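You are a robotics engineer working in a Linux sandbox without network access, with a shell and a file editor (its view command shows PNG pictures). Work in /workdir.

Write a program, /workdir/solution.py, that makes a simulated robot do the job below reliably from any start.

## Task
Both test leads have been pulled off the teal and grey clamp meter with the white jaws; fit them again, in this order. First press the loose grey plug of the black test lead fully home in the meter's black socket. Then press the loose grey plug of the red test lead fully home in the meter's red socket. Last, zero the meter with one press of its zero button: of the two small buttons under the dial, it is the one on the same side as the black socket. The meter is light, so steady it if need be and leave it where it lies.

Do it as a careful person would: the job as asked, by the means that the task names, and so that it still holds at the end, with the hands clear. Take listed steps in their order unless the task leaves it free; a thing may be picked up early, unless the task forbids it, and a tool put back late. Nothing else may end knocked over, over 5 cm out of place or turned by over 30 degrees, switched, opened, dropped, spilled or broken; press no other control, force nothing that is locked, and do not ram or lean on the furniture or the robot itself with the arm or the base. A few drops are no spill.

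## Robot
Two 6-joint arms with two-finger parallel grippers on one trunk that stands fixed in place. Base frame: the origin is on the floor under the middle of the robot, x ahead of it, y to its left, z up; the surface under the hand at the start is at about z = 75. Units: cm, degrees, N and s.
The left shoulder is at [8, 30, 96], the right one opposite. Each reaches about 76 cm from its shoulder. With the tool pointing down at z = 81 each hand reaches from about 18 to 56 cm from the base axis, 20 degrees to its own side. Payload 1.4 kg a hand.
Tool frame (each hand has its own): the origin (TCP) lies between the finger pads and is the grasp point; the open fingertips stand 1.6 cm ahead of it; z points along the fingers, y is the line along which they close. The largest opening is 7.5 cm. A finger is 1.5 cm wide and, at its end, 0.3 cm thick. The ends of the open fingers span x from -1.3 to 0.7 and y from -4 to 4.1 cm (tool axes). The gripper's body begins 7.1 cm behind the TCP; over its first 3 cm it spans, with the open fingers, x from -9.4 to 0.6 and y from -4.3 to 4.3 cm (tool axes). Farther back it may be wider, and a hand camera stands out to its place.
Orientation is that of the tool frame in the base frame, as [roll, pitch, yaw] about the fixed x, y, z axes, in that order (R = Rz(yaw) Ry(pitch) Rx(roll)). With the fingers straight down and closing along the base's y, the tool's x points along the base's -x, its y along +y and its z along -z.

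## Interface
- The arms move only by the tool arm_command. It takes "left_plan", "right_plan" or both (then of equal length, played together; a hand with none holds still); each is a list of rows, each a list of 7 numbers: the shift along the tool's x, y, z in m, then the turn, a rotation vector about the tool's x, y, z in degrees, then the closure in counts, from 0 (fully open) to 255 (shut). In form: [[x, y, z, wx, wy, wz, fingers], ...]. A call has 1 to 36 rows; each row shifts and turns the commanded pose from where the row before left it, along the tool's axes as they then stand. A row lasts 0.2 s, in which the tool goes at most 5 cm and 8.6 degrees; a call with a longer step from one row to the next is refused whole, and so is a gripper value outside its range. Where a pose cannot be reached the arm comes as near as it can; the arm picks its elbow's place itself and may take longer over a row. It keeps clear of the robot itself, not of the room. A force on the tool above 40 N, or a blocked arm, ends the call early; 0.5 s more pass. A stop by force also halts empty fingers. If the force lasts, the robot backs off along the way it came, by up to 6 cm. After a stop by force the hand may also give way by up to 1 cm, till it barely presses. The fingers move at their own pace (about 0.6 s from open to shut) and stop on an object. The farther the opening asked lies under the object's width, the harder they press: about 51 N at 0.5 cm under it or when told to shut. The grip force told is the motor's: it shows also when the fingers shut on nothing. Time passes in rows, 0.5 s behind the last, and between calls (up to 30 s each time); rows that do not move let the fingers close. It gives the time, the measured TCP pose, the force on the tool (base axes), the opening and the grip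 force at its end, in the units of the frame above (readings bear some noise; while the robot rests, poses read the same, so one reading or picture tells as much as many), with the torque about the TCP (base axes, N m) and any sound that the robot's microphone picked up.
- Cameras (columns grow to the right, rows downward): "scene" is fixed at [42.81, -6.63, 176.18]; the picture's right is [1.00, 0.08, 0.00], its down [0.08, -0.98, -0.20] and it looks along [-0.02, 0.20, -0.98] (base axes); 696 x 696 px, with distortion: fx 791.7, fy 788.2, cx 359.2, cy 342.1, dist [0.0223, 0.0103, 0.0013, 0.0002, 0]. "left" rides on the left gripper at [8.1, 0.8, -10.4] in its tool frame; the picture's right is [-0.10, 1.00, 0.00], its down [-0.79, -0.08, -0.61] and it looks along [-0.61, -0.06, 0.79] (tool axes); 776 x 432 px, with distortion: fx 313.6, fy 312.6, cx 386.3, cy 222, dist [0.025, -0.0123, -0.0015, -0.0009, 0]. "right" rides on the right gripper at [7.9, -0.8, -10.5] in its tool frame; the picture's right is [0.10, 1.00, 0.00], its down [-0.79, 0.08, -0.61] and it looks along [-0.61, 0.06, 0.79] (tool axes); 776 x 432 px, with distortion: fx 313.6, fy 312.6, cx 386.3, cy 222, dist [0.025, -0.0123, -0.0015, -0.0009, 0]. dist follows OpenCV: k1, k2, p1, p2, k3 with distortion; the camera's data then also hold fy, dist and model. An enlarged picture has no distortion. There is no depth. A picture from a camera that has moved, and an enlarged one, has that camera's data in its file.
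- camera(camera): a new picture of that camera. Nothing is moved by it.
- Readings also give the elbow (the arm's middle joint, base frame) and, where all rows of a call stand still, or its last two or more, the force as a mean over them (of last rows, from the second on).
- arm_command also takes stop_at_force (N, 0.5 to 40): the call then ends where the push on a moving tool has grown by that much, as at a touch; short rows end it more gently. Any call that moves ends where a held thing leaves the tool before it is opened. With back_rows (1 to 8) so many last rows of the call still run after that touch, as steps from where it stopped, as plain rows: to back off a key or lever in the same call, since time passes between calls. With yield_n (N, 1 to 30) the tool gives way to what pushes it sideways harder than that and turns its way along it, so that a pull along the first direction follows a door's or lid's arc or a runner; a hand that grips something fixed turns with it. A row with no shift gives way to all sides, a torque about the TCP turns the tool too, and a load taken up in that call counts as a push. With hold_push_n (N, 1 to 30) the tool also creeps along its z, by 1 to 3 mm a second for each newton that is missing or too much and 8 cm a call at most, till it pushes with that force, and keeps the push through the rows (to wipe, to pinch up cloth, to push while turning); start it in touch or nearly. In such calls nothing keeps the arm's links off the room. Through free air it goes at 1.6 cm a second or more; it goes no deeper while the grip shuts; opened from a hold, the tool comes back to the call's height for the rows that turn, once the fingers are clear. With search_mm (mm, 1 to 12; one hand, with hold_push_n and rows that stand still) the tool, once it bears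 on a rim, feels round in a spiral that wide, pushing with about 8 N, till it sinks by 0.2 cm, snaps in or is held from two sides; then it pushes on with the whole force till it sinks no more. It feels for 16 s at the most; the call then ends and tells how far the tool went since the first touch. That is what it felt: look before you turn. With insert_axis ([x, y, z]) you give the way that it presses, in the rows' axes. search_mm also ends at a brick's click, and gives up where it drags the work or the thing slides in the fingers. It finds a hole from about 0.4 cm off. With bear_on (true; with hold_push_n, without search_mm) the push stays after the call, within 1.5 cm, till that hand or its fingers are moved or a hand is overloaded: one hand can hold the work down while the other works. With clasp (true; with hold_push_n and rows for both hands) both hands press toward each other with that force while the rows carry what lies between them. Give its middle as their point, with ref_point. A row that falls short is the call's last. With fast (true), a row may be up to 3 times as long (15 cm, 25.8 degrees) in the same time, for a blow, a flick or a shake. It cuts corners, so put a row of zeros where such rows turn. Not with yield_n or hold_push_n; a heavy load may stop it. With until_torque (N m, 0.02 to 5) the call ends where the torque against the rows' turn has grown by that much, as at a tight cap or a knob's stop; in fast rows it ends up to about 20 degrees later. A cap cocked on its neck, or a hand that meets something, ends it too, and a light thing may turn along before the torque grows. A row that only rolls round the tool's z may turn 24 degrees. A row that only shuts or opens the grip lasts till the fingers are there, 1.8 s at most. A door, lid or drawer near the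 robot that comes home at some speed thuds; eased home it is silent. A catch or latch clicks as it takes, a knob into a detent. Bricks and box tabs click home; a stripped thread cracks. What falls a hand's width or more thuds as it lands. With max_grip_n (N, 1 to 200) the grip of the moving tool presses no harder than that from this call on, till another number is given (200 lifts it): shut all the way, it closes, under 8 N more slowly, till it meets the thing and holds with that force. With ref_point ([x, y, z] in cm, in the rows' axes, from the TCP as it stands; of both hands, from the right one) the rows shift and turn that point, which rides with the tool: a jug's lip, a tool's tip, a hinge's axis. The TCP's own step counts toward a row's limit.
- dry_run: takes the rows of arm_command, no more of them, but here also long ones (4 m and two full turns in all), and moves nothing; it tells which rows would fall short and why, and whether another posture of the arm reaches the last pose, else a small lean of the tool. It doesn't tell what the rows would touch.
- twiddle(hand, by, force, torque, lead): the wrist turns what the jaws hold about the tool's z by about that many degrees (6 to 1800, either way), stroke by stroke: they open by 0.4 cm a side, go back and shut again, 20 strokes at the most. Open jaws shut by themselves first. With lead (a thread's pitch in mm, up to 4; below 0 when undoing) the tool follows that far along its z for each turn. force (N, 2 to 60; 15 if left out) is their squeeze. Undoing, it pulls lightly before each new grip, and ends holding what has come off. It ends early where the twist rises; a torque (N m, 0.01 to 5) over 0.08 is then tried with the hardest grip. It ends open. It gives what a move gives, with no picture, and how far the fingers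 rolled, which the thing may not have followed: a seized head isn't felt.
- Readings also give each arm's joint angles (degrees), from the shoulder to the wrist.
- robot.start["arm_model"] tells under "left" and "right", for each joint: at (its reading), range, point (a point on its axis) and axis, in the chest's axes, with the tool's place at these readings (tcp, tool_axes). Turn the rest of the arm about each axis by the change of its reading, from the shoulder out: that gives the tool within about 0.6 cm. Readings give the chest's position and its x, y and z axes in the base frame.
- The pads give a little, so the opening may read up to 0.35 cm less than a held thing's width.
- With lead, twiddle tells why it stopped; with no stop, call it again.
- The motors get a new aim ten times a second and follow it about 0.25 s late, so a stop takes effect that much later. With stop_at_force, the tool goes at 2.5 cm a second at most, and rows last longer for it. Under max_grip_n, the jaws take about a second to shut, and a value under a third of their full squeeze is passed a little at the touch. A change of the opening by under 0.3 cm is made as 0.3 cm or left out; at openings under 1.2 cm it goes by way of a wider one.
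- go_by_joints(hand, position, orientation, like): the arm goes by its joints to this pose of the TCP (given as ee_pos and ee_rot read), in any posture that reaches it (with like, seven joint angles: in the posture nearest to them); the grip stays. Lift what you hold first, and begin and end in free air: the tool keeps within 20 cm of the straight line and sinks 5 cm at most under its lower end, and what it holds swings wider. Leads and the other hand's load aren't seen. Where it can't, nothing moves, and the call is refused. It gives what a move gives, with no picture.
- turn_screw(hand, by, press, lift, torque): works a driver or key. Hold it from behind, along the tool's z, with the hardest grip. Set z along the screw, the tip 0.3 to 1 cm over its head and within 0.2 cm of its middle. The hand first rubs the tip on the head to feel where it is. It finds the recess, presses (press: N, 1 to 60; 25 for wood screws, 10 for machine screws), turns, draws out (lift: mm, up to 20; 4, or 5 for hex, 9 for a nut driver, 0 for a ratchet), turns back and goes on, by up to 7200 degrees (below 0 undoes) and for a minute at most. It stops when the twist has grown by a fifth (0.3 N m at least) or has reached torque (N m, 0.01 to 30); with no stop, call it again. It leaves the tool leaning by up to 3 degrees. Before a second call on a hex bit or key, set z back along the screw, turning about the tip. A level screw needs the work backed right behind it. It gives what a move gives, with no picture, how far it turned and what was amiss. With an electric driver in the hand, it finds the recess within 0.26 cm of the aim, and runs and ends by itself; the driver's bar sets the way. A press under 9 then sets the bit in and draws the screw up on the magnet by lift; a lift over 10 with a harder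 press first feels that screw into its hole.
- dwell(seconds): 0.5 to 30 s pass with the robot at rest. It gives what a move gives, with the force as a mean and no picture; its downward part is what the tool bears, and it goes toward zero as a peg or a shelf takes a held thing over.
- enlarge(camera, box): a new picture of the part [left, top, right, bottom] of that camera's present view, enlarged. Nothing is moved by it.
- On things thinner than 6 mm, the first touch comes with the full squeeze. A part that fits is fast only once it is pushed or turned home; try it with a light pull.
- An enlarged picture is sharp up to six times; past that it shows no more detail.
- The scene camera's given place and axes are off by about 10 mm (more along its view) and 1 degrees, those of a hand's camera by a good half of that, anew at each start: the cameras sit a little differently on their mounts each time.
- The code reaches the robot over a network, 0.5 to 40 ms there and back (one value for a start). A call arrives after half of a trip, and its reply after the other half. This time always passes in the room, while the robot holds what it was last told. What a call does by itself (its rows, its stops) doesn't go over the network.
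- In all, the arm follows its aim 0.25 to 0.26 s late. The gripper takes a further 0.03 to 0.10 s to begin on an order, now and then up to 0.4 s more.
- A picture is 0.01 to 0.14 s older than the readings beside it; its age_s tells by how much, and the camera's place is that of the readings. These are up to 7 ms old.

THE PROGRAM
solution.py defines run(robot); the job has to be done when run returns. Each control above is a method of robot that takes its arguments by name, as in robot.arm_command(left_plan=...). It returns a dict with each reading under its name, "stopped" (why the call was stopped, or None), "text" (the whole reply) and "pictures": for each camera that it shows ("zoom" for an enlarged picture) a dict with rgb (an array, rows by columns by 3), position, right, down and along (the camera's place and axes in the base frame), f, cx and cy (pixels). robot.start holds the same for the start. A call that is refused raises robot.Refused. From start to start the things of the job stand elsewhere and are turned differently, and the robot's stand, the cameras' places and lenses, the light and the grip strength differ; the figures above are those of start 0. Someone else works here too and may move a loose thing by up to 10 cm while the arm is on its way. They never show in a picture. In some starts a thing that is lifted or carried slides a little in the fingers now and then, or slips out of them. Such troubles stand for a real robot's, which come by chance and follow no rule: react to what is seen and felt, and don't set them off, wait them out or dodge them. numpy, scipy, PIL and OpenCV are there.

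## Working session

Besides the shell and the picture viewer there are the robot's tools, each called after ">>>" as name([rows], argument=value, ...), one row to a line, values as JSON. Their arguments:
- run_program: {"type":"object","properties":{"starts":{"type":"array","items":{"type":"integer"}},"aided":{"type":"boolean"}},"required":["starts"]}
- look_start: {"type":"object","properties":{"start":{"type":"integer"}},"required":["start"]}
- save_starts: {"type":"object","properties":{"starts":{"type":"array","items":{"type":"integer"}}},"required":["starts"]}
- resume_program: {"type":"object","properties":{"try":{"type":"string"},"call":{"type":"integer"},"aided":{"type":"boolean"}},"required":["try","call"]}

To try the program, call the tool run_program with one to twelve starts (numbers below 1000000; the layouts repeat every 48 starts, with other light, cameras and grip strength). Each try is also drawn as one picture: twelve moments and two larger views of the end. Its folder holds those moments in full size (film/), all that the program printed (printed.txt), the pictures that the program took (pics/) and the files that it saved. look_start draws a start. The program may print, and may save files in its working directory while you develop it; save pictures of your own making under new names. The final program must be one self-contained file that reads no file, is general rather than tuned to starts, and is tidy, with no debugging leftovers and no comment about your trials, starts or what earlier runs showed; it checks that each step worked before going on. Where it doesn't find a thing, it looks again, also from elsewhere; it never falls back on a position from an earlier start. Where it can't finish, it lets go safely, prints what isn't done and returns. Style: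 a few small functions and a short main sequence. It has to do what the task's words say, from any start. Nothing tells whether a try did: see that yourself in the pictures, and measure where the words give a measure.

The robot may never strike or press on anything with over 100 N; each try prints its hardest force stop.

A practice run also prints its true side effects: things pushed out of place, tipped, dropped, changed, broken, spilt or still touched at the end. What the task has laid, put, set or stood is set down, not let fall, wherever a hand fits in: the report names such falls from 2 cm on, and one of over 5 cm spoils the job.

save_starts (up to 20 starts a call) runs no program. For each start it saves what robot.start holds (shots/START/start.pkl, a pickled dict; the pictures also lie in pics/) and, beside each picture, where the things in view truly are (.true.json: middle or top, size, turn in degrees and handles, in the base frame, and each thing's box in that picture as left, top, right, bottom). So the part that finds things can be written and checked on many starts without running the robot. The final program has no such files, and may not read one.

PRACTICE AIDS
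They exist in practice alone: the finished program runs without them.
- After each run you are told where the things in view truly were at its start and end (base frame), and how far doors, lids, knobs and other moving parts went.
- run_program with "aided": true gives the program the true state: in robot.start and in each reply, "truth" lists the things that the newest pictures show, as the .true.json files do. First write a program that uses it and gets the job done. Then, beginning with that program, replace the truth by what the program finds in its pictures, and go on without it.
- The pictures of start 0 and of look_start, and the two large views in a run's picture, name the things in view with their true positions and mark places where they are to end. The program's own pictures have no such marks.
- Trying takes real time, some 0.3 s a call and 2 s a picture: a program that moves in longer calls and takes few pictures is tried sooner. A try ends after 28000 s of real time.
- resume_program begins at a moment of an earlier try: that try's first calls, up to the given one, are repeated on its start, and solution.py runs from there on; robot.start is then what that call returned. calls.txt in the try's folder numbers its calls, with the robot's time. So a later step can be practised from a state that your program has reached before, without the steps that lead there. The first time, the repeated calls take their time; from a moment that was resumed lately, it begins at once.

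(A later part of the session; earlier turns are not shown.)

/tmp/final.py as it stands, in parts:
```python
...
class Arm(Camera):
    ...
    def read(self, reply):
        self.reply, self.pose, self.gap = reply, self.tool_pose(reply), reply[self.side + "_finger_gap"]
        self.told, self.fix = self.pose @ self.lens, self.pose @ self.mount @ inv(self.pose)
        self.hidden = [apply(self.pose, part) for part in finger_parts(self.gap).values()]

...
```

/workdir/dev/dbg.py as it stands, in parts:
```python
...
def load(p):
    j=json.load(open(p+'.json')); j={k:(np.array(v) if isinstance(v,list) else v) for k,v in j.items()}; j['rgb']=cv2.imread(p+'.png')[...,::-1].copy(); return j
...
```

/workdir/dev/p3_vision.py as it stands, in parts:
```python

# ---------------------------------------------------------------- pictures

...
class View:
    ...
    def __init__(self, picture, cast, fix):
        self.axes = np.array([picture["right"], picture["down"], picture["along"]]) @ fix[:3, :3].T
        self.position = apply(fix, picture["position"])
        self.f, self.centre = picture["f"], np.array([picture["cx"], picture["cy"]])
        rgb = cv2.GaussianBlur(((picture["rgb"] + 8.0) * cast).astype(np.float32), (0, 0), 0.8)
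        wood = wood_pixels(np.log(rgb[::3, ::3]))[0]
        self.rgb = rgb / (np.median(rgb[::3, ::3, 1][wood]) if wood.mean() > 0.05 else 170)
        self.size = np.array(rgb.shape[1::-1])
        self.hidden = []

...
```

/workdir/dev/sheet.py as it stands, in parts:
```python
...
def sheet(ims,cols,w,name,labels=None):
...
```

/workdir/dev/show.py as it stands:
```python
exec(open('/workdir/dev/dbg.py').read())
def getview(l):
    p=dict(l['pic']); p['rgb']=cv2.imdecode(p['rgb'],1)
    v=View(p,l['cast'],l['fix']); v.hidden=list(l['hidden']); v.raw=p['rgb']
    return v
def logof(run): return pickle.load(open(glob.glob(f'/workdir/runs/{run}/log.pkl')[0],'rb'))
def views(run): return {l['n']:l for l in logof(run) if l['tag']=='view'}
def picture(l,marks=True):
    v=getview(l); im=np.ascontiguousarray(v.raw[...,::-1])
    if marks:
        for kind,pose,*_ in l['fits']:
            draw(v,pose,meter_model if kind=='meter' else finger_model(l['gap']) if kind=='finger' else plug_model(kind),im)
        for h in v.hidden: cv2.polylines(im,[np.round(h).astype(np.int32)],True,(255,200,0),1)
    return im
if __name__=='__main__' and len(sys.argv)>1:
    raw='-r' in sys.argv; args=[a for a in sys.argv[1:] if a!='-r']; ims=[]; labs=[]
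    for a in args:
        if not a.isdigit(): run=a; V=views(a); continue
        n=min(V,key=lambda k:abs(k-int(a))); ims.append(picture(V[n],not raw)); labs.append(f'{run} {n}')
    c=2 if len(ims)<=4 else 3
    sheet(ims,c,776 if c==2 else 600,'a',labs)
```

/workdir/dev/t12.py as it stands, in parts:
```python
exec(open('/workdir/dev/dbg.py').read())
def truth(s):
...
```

```bash
cd /workdir; grep -v " search \|^  File\|^    " runs/010_start3/log.txt | cut -c1-150 | awk '$1>=79' | head -30; python dev/show.py 010_start29 18 31 34 010_start30 18 19 010_start3 78 90 010_start13 30 100;  grep -v " search \|^  File\|^    " runs/010_start13/log.txt | cut -c1-150 | awk '$1>=24 && $1<=40'
```

```text
 79 104.8   move r 7 [32.86 -0.95 78.87] lag [-0.32  0.05 -0.48] F [-1.1 -2.1  2.5] gap 2.6 lee14
 80 104.8  fit right red [32.27 -2.7  75.26] z[0.25 0.4  0.88] h-13 0.88 123 moved [-0.2  -0.02  0.07]
 80 104.8  ERR [-0.    0.09  0.25] 1.2
 81 106.3   move r 4 [32.3  -1.64 77.25] lag [-0.34 -0.08 -0.64] F [3.8 7.3 2.3] gap 2.57 lee18
 82 107.6   move r 3 [32.16 -2.08 77.46] lag [-0.2   0.36 -0.85] F [3.5 5.5 4.8] gap 1.08 lee18
 83 109.2   move r 5 [31.91 -2.17 83.08] lag [0.05 0.45 0.53] F [-2.7 -4.4 -0.7] gap 0.2 lee7
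 83 109.2 TROUBLE in in_hand the plug is not in the fingers
 83 109.2 TROUBLE in pick the plug is not in the fingers
 83 109.2 TROUBLE in fit_plug the plug is not in the fingers
 83 109.2 Traceback (most recent call last):
<run_path>.Trouble: the plug is not in the fingers
 24  25.2   move l 4 [35.02 12.19 77.85] lag [-0.11  0.27 -0.39] F [-1.2  0.4  1.7] gap 2.6 lee41
 25  26.5   move l 3 [35.01 12.2  77.76] lag [-0.1   0.26 -0.3 ] F [ 0.5 -1.   1.3] gap 0.98 lee41
 26  28.1   move l 5 [34.66 12.52 83.66] lag [ 0.25 -0.06  0.8 ] F [-1.6  1.4 -3.9] gap 0.98 lee38
 27  28.1  fit left black [34.44 12.55 81.2 ] z[ 0.1  -0.01  0.99] h12 0.88 69 moved [-0.18 -0.02  0.05]
 27  28.1 HELD change [-0.18  0.02  0.03] [ 0.32 -0.93 -1.09]
 27  28.1 DONE pick
 28  33.2   move l 20 [49.99  6.5  84.37] lag [ 0.66 -0.74  0.39] F [-10.8   5.5  -2.4] gap 0.98 lee12
 29  33.2  fit left black [49.91  6.47 81.9 ] z[ 0.03 -0.    1.  ] h-90 0.83 64 moved [-0.04  0.02  0.  ]
 29  33.2 HELD change [-0.02 -0.04  0.  ] [-0.43  0.46  0.52]
 30  33.2  fit left meter [53.18  3.25 79.1 ] z[0.03 0.06 1.  ] h105 0.99 379 moved [ 1.54 -2.15  1.  ]
 31  37.2   move l 10 [51.48  4.34 85.32] lag [ 0.9  -0.9   0.47] F [-3.5  2.4 -0.9] gap 0.98 lee9
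 32  37.2  fit left black [51.34  4.25 82.88] z[0.06 0.04 1.  ] h-45 0.88 65 moved [0.01 0.03 0.02]
 32  37.2 HELD change [-0.01  0.03  0.03] [ 0.1  -0.44  0.07]
 33  37.2  fit left meter [57.03  2.63 79.46] z[0.22 0.16 0.96] h113 0.30 124 moved [ 3.85 -0.62  0.36]
 40  37.2  fit scene meter [56.47  0.21 79.66] z[0.1  0.09 0.99] h123 0.41 173 moved [-0.26 -0.43  1.56]
```

View /workdir/viz/a.png

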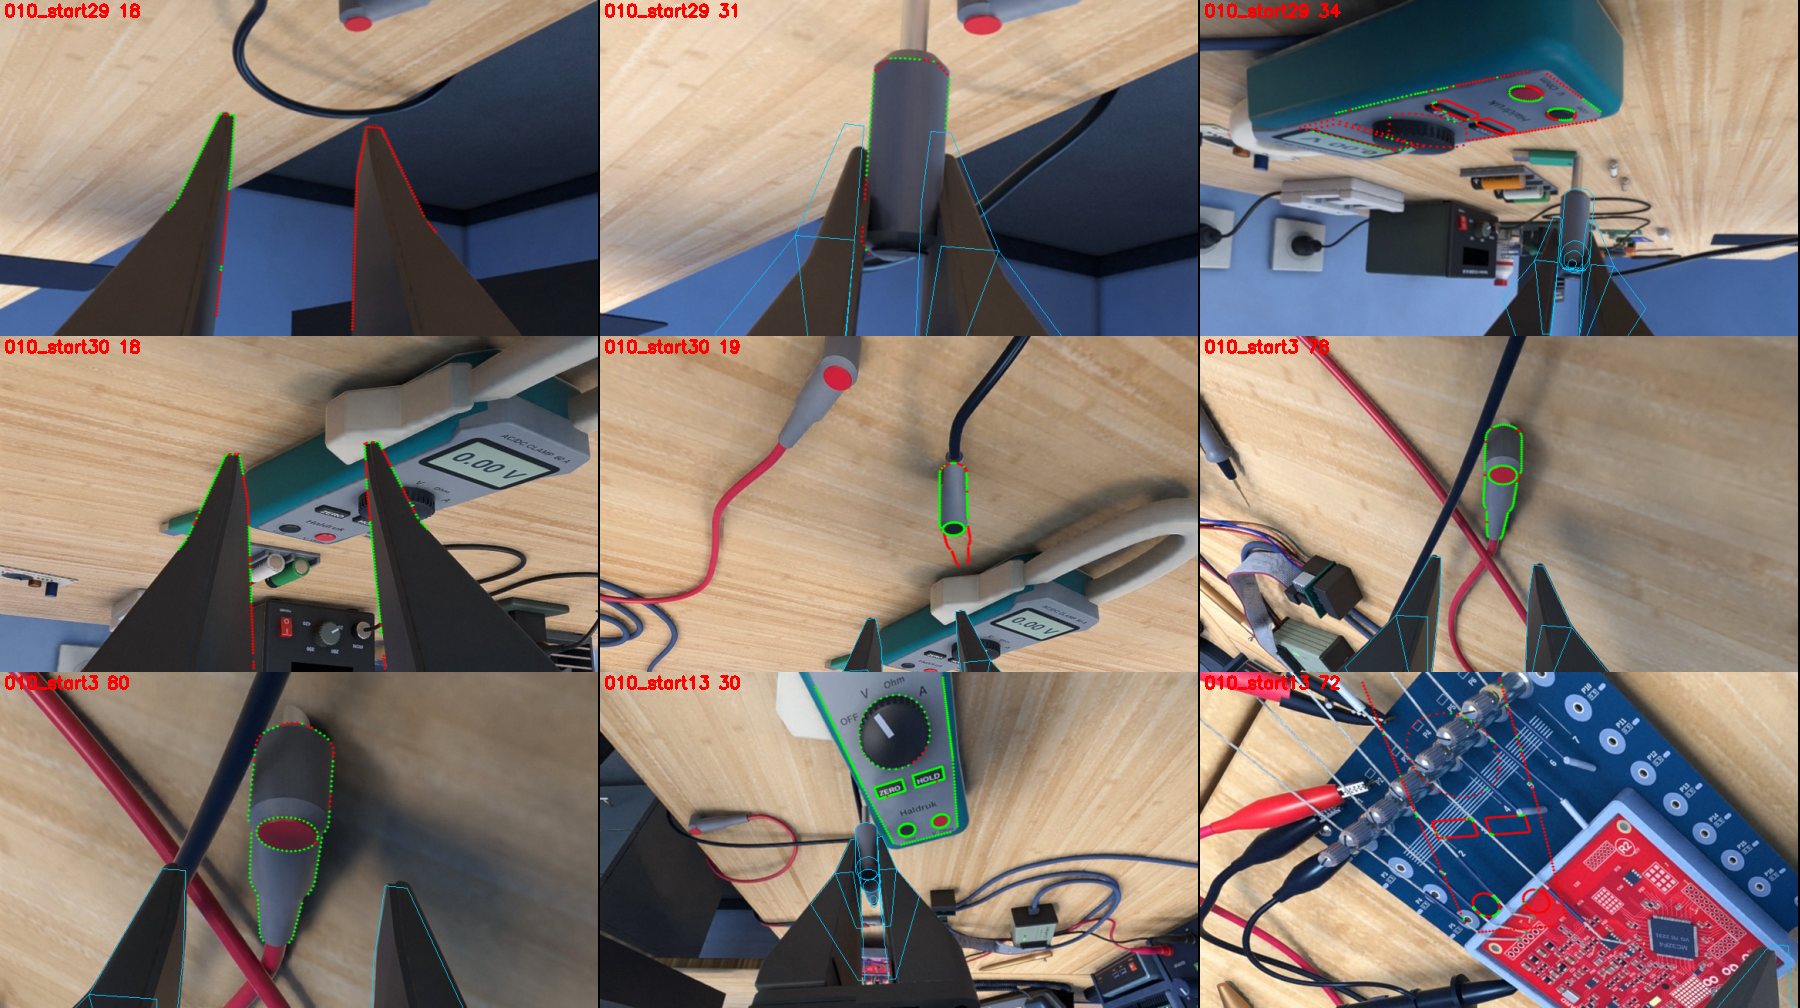

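```bash
cd /workdir; cat dev/t12.py | head -12; cat > dev/t16.py <<'EOF'
exec(open('/workdir/dev/dbg.py').read())
ims=[];S=[int(a) for a in sys.argv[1:]]
for s in S:
    st=pickle.load(open(f'/workdir/shots/{s}/start.pkl','rb')); p=st['pictures']['scene']
    A=np.array([p['right'],p['down'],p['along']]); 
    # top-down map: x up, y left
    xs=np.linspace(78,10,476); ys=np.linspace(42,-42,588)
    P=np.stack([*np.meshgrid(xs,ys,indexing='ij'),np.full((476,588),75.5)],-1)
    q=(P-np.array(p['position']))@A.T; uv=(p['f']*q[...,:2]/q[...,2:]+[p['cx'],p['cy']]).astype(np.float32)
    ims.append(cv2.remap(np.ascontiguousarray(p['rgb'][...,::-1]),uv[...,0],uv[...,1],cv2.INTER_CUBIC))
    cv2.putText(ims[-1],str(s),(4,20),0,0.8,(0,0,255),2)
cv2.imwrite('/workdir/viz/a.png',cv2.resize(np.vstack([np.hstack(ims[i:i+4]) for i in range(0,len(ims),4)]),None,fx=.85,fy=.85,interpolation=cv2.INTER_AREA))
EOF
python dev/t16.py 0 1 2 3 4 5 6 7 8 9 10 11 12 13 14 15
```

```text
exec(open('/workdir/dev/dbg.py').read())
def truth(s):
    o={x['name']:x for x in json.load(open(f'shots/{s}/pics/000_scene.true.json'))['things']}
    m=o['clamp meter']; M=frame(o['meter zero button']['centre'],turn((m['yaw']+90)*Z))@frame([-3.5,-1.1,-0.1])
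    b,r=o['black meter plug'],o['red meter plug']
    B=frame(np.array(b['centre'])-turn(b['yaw']*Z)@[1.27,.52,1.45],turn((b['yaw']+24)*Z)); B[2,3]=75
    R=frame(np.array(r['centre'])-turn(r['yaw']*Z)@[1.6,-.85,.8],turn((r['yaw']-30)*Z)); R[2,3]=75
    return M,{'black':B,'red':R},{'black':b['tilt'],'red':r['tilt']}
if __name__=='__main__' and len(sys.argv)>1:
  for s in range(int(sys.argv[1]),48,2):
    M,P,T=truth(s); seated={}; line=f'{s:2d} M{bearing(M[:3,0]):5.0f}'; t0=time.time()
    for c in P:
```

View /workdir/viz/a.png

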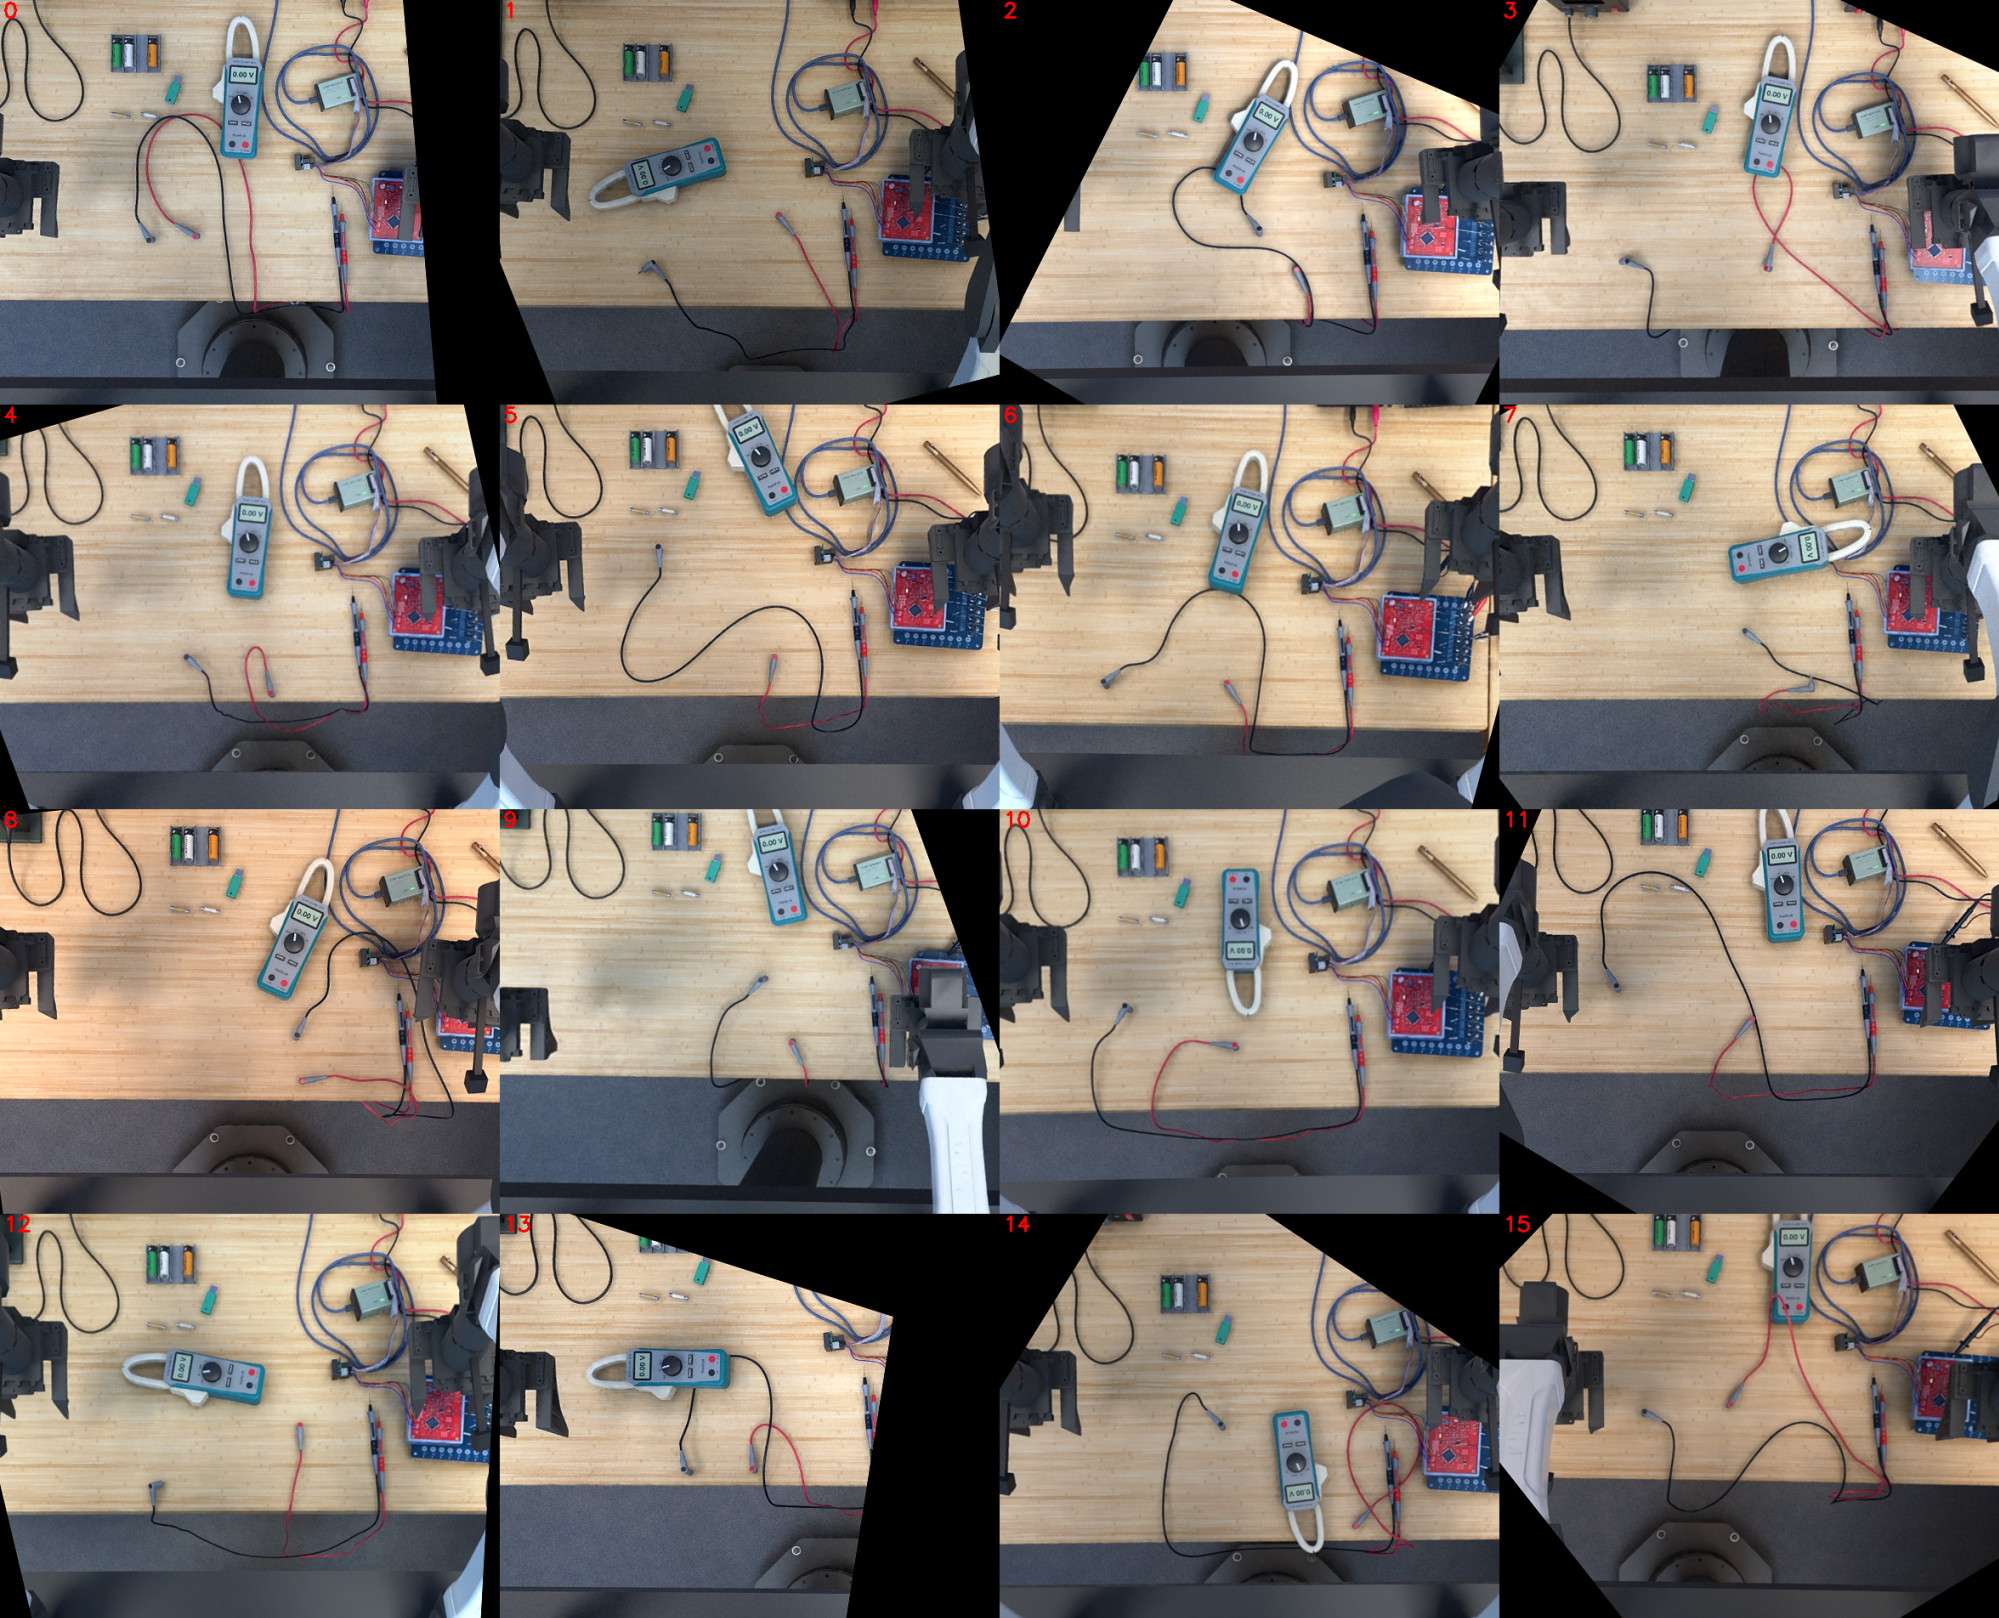

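```bash
cd /workdir; grep " fit scene meter" runs/010_start13/log.txt | head -1; grep "move" runs/010_start13/log.txt | head -14| tail -6;  ls runs/010_start13/film; cat runs/010_start13/printed.txt | tail -5; python - <<'EOF'
exec(open('dev/show.py').read().split("if __name__")[0])
V=views('010_start13')
ims=[picture(V[n],False) for n in (9,30,33,40)]
fs=sorted(glob.glob('runs/010_start13/film/*.png'))
ims+=[cv2.imread(fs[i])[:,120:520] for i in (5,-1)]
sheet(ims,3,600,'a')
EOF
```

```text
  9   4.4  fit scene meter [51.31  4.97 79.35] z[0.   0.05 1.  ] h89 0.96 391 moved [-0.41 -0.47  1.25]
 21  21.7  fit left black [34.94 12.1  75.3 ] z[0.1  0.02 0.99] h13 1.00 166 moved [-0.05  0.26  0.1 ]
 22  23.8   move l 7 [35.18 12.08 80.05] lag [-0.04  0.35 -0.35] F [-1.2 -0.1  1.6] gap 2.6 lee40
 23  23.8  fit left black [34.95 12.13 75.3 ] z[0.1  0.02 0.99] h13 1.00 165 moved [0.01 0.02 0.  ]
 24  25.2   move l 4 [35.02 12.19 77.85] lag [-0.11  0.27 -0.39] F [-1.2  0.4  1.7] gap 2.6 lee41
 25  26.5   move l 3 [35.01 12.2  77.76] lag [-0.1   0.26 -0.3 ] F [ 0.5 -1.   1.3] gap 0.98 lee41
 26  28.1   move l 5 [34.66 12.52 83.66] lag [ 0.25 -0.06  0.8 ] F [-1.6  1.4 -3.9] gap 0.98 lee38
00_0s.png
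01_5s.png
02_17s.png
03_24s.png
04_33s.png
05_39s.png
06_50s.png
07_60s.png
08_66s.png
09_73s.png
10_85s.png
11_85s.png
    return need(pose, f"the {thing.name} is not to be seen")
  File "solution.py", line 721, in need
    raise Trouble(trouble)
<run_path>.Trouble: the meter is not to be seen
```

View /workdir/viz/a.png

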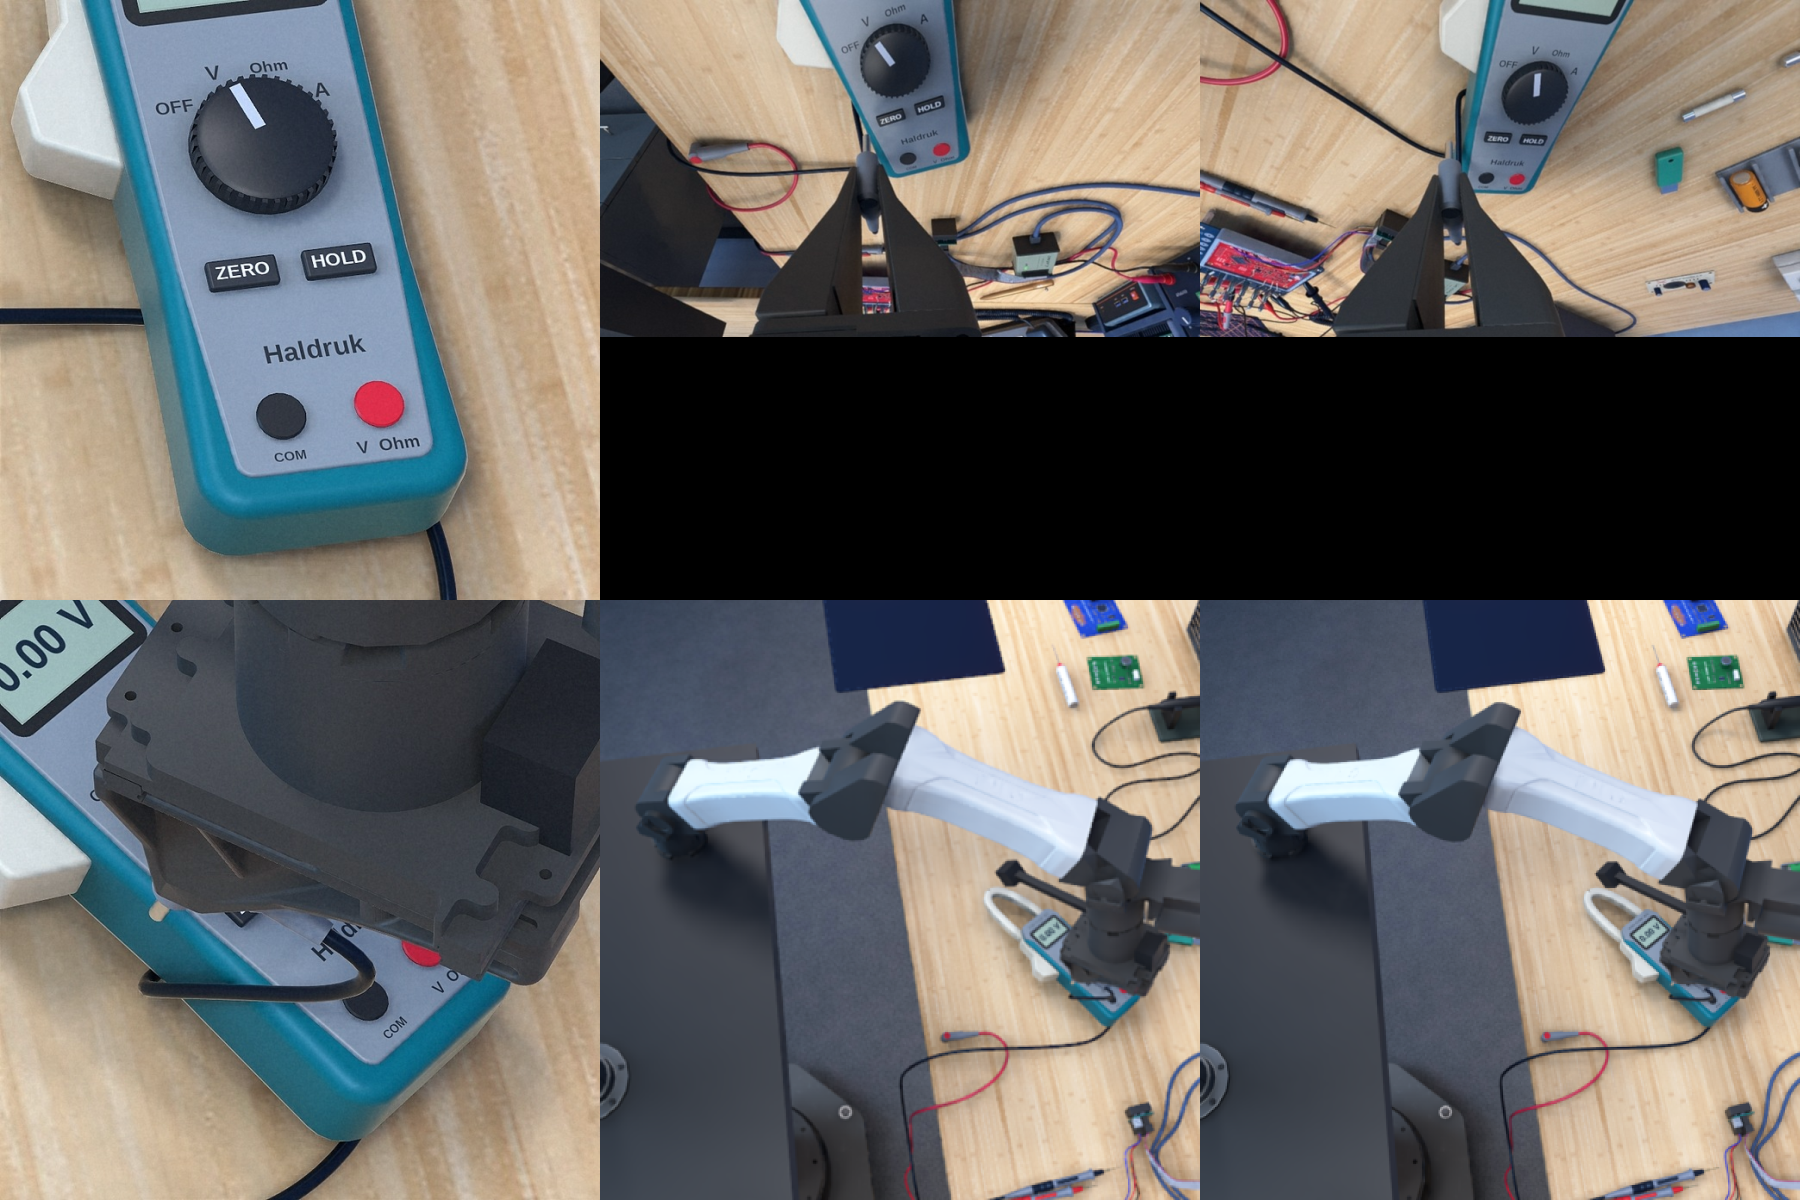

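```bash
cd /workdir; python dev/t16.py $(seq 16 31); cp viz/a.png viz/b.png; python dev/t16.py $(seq 32 47)
```

```text
(no output)
```

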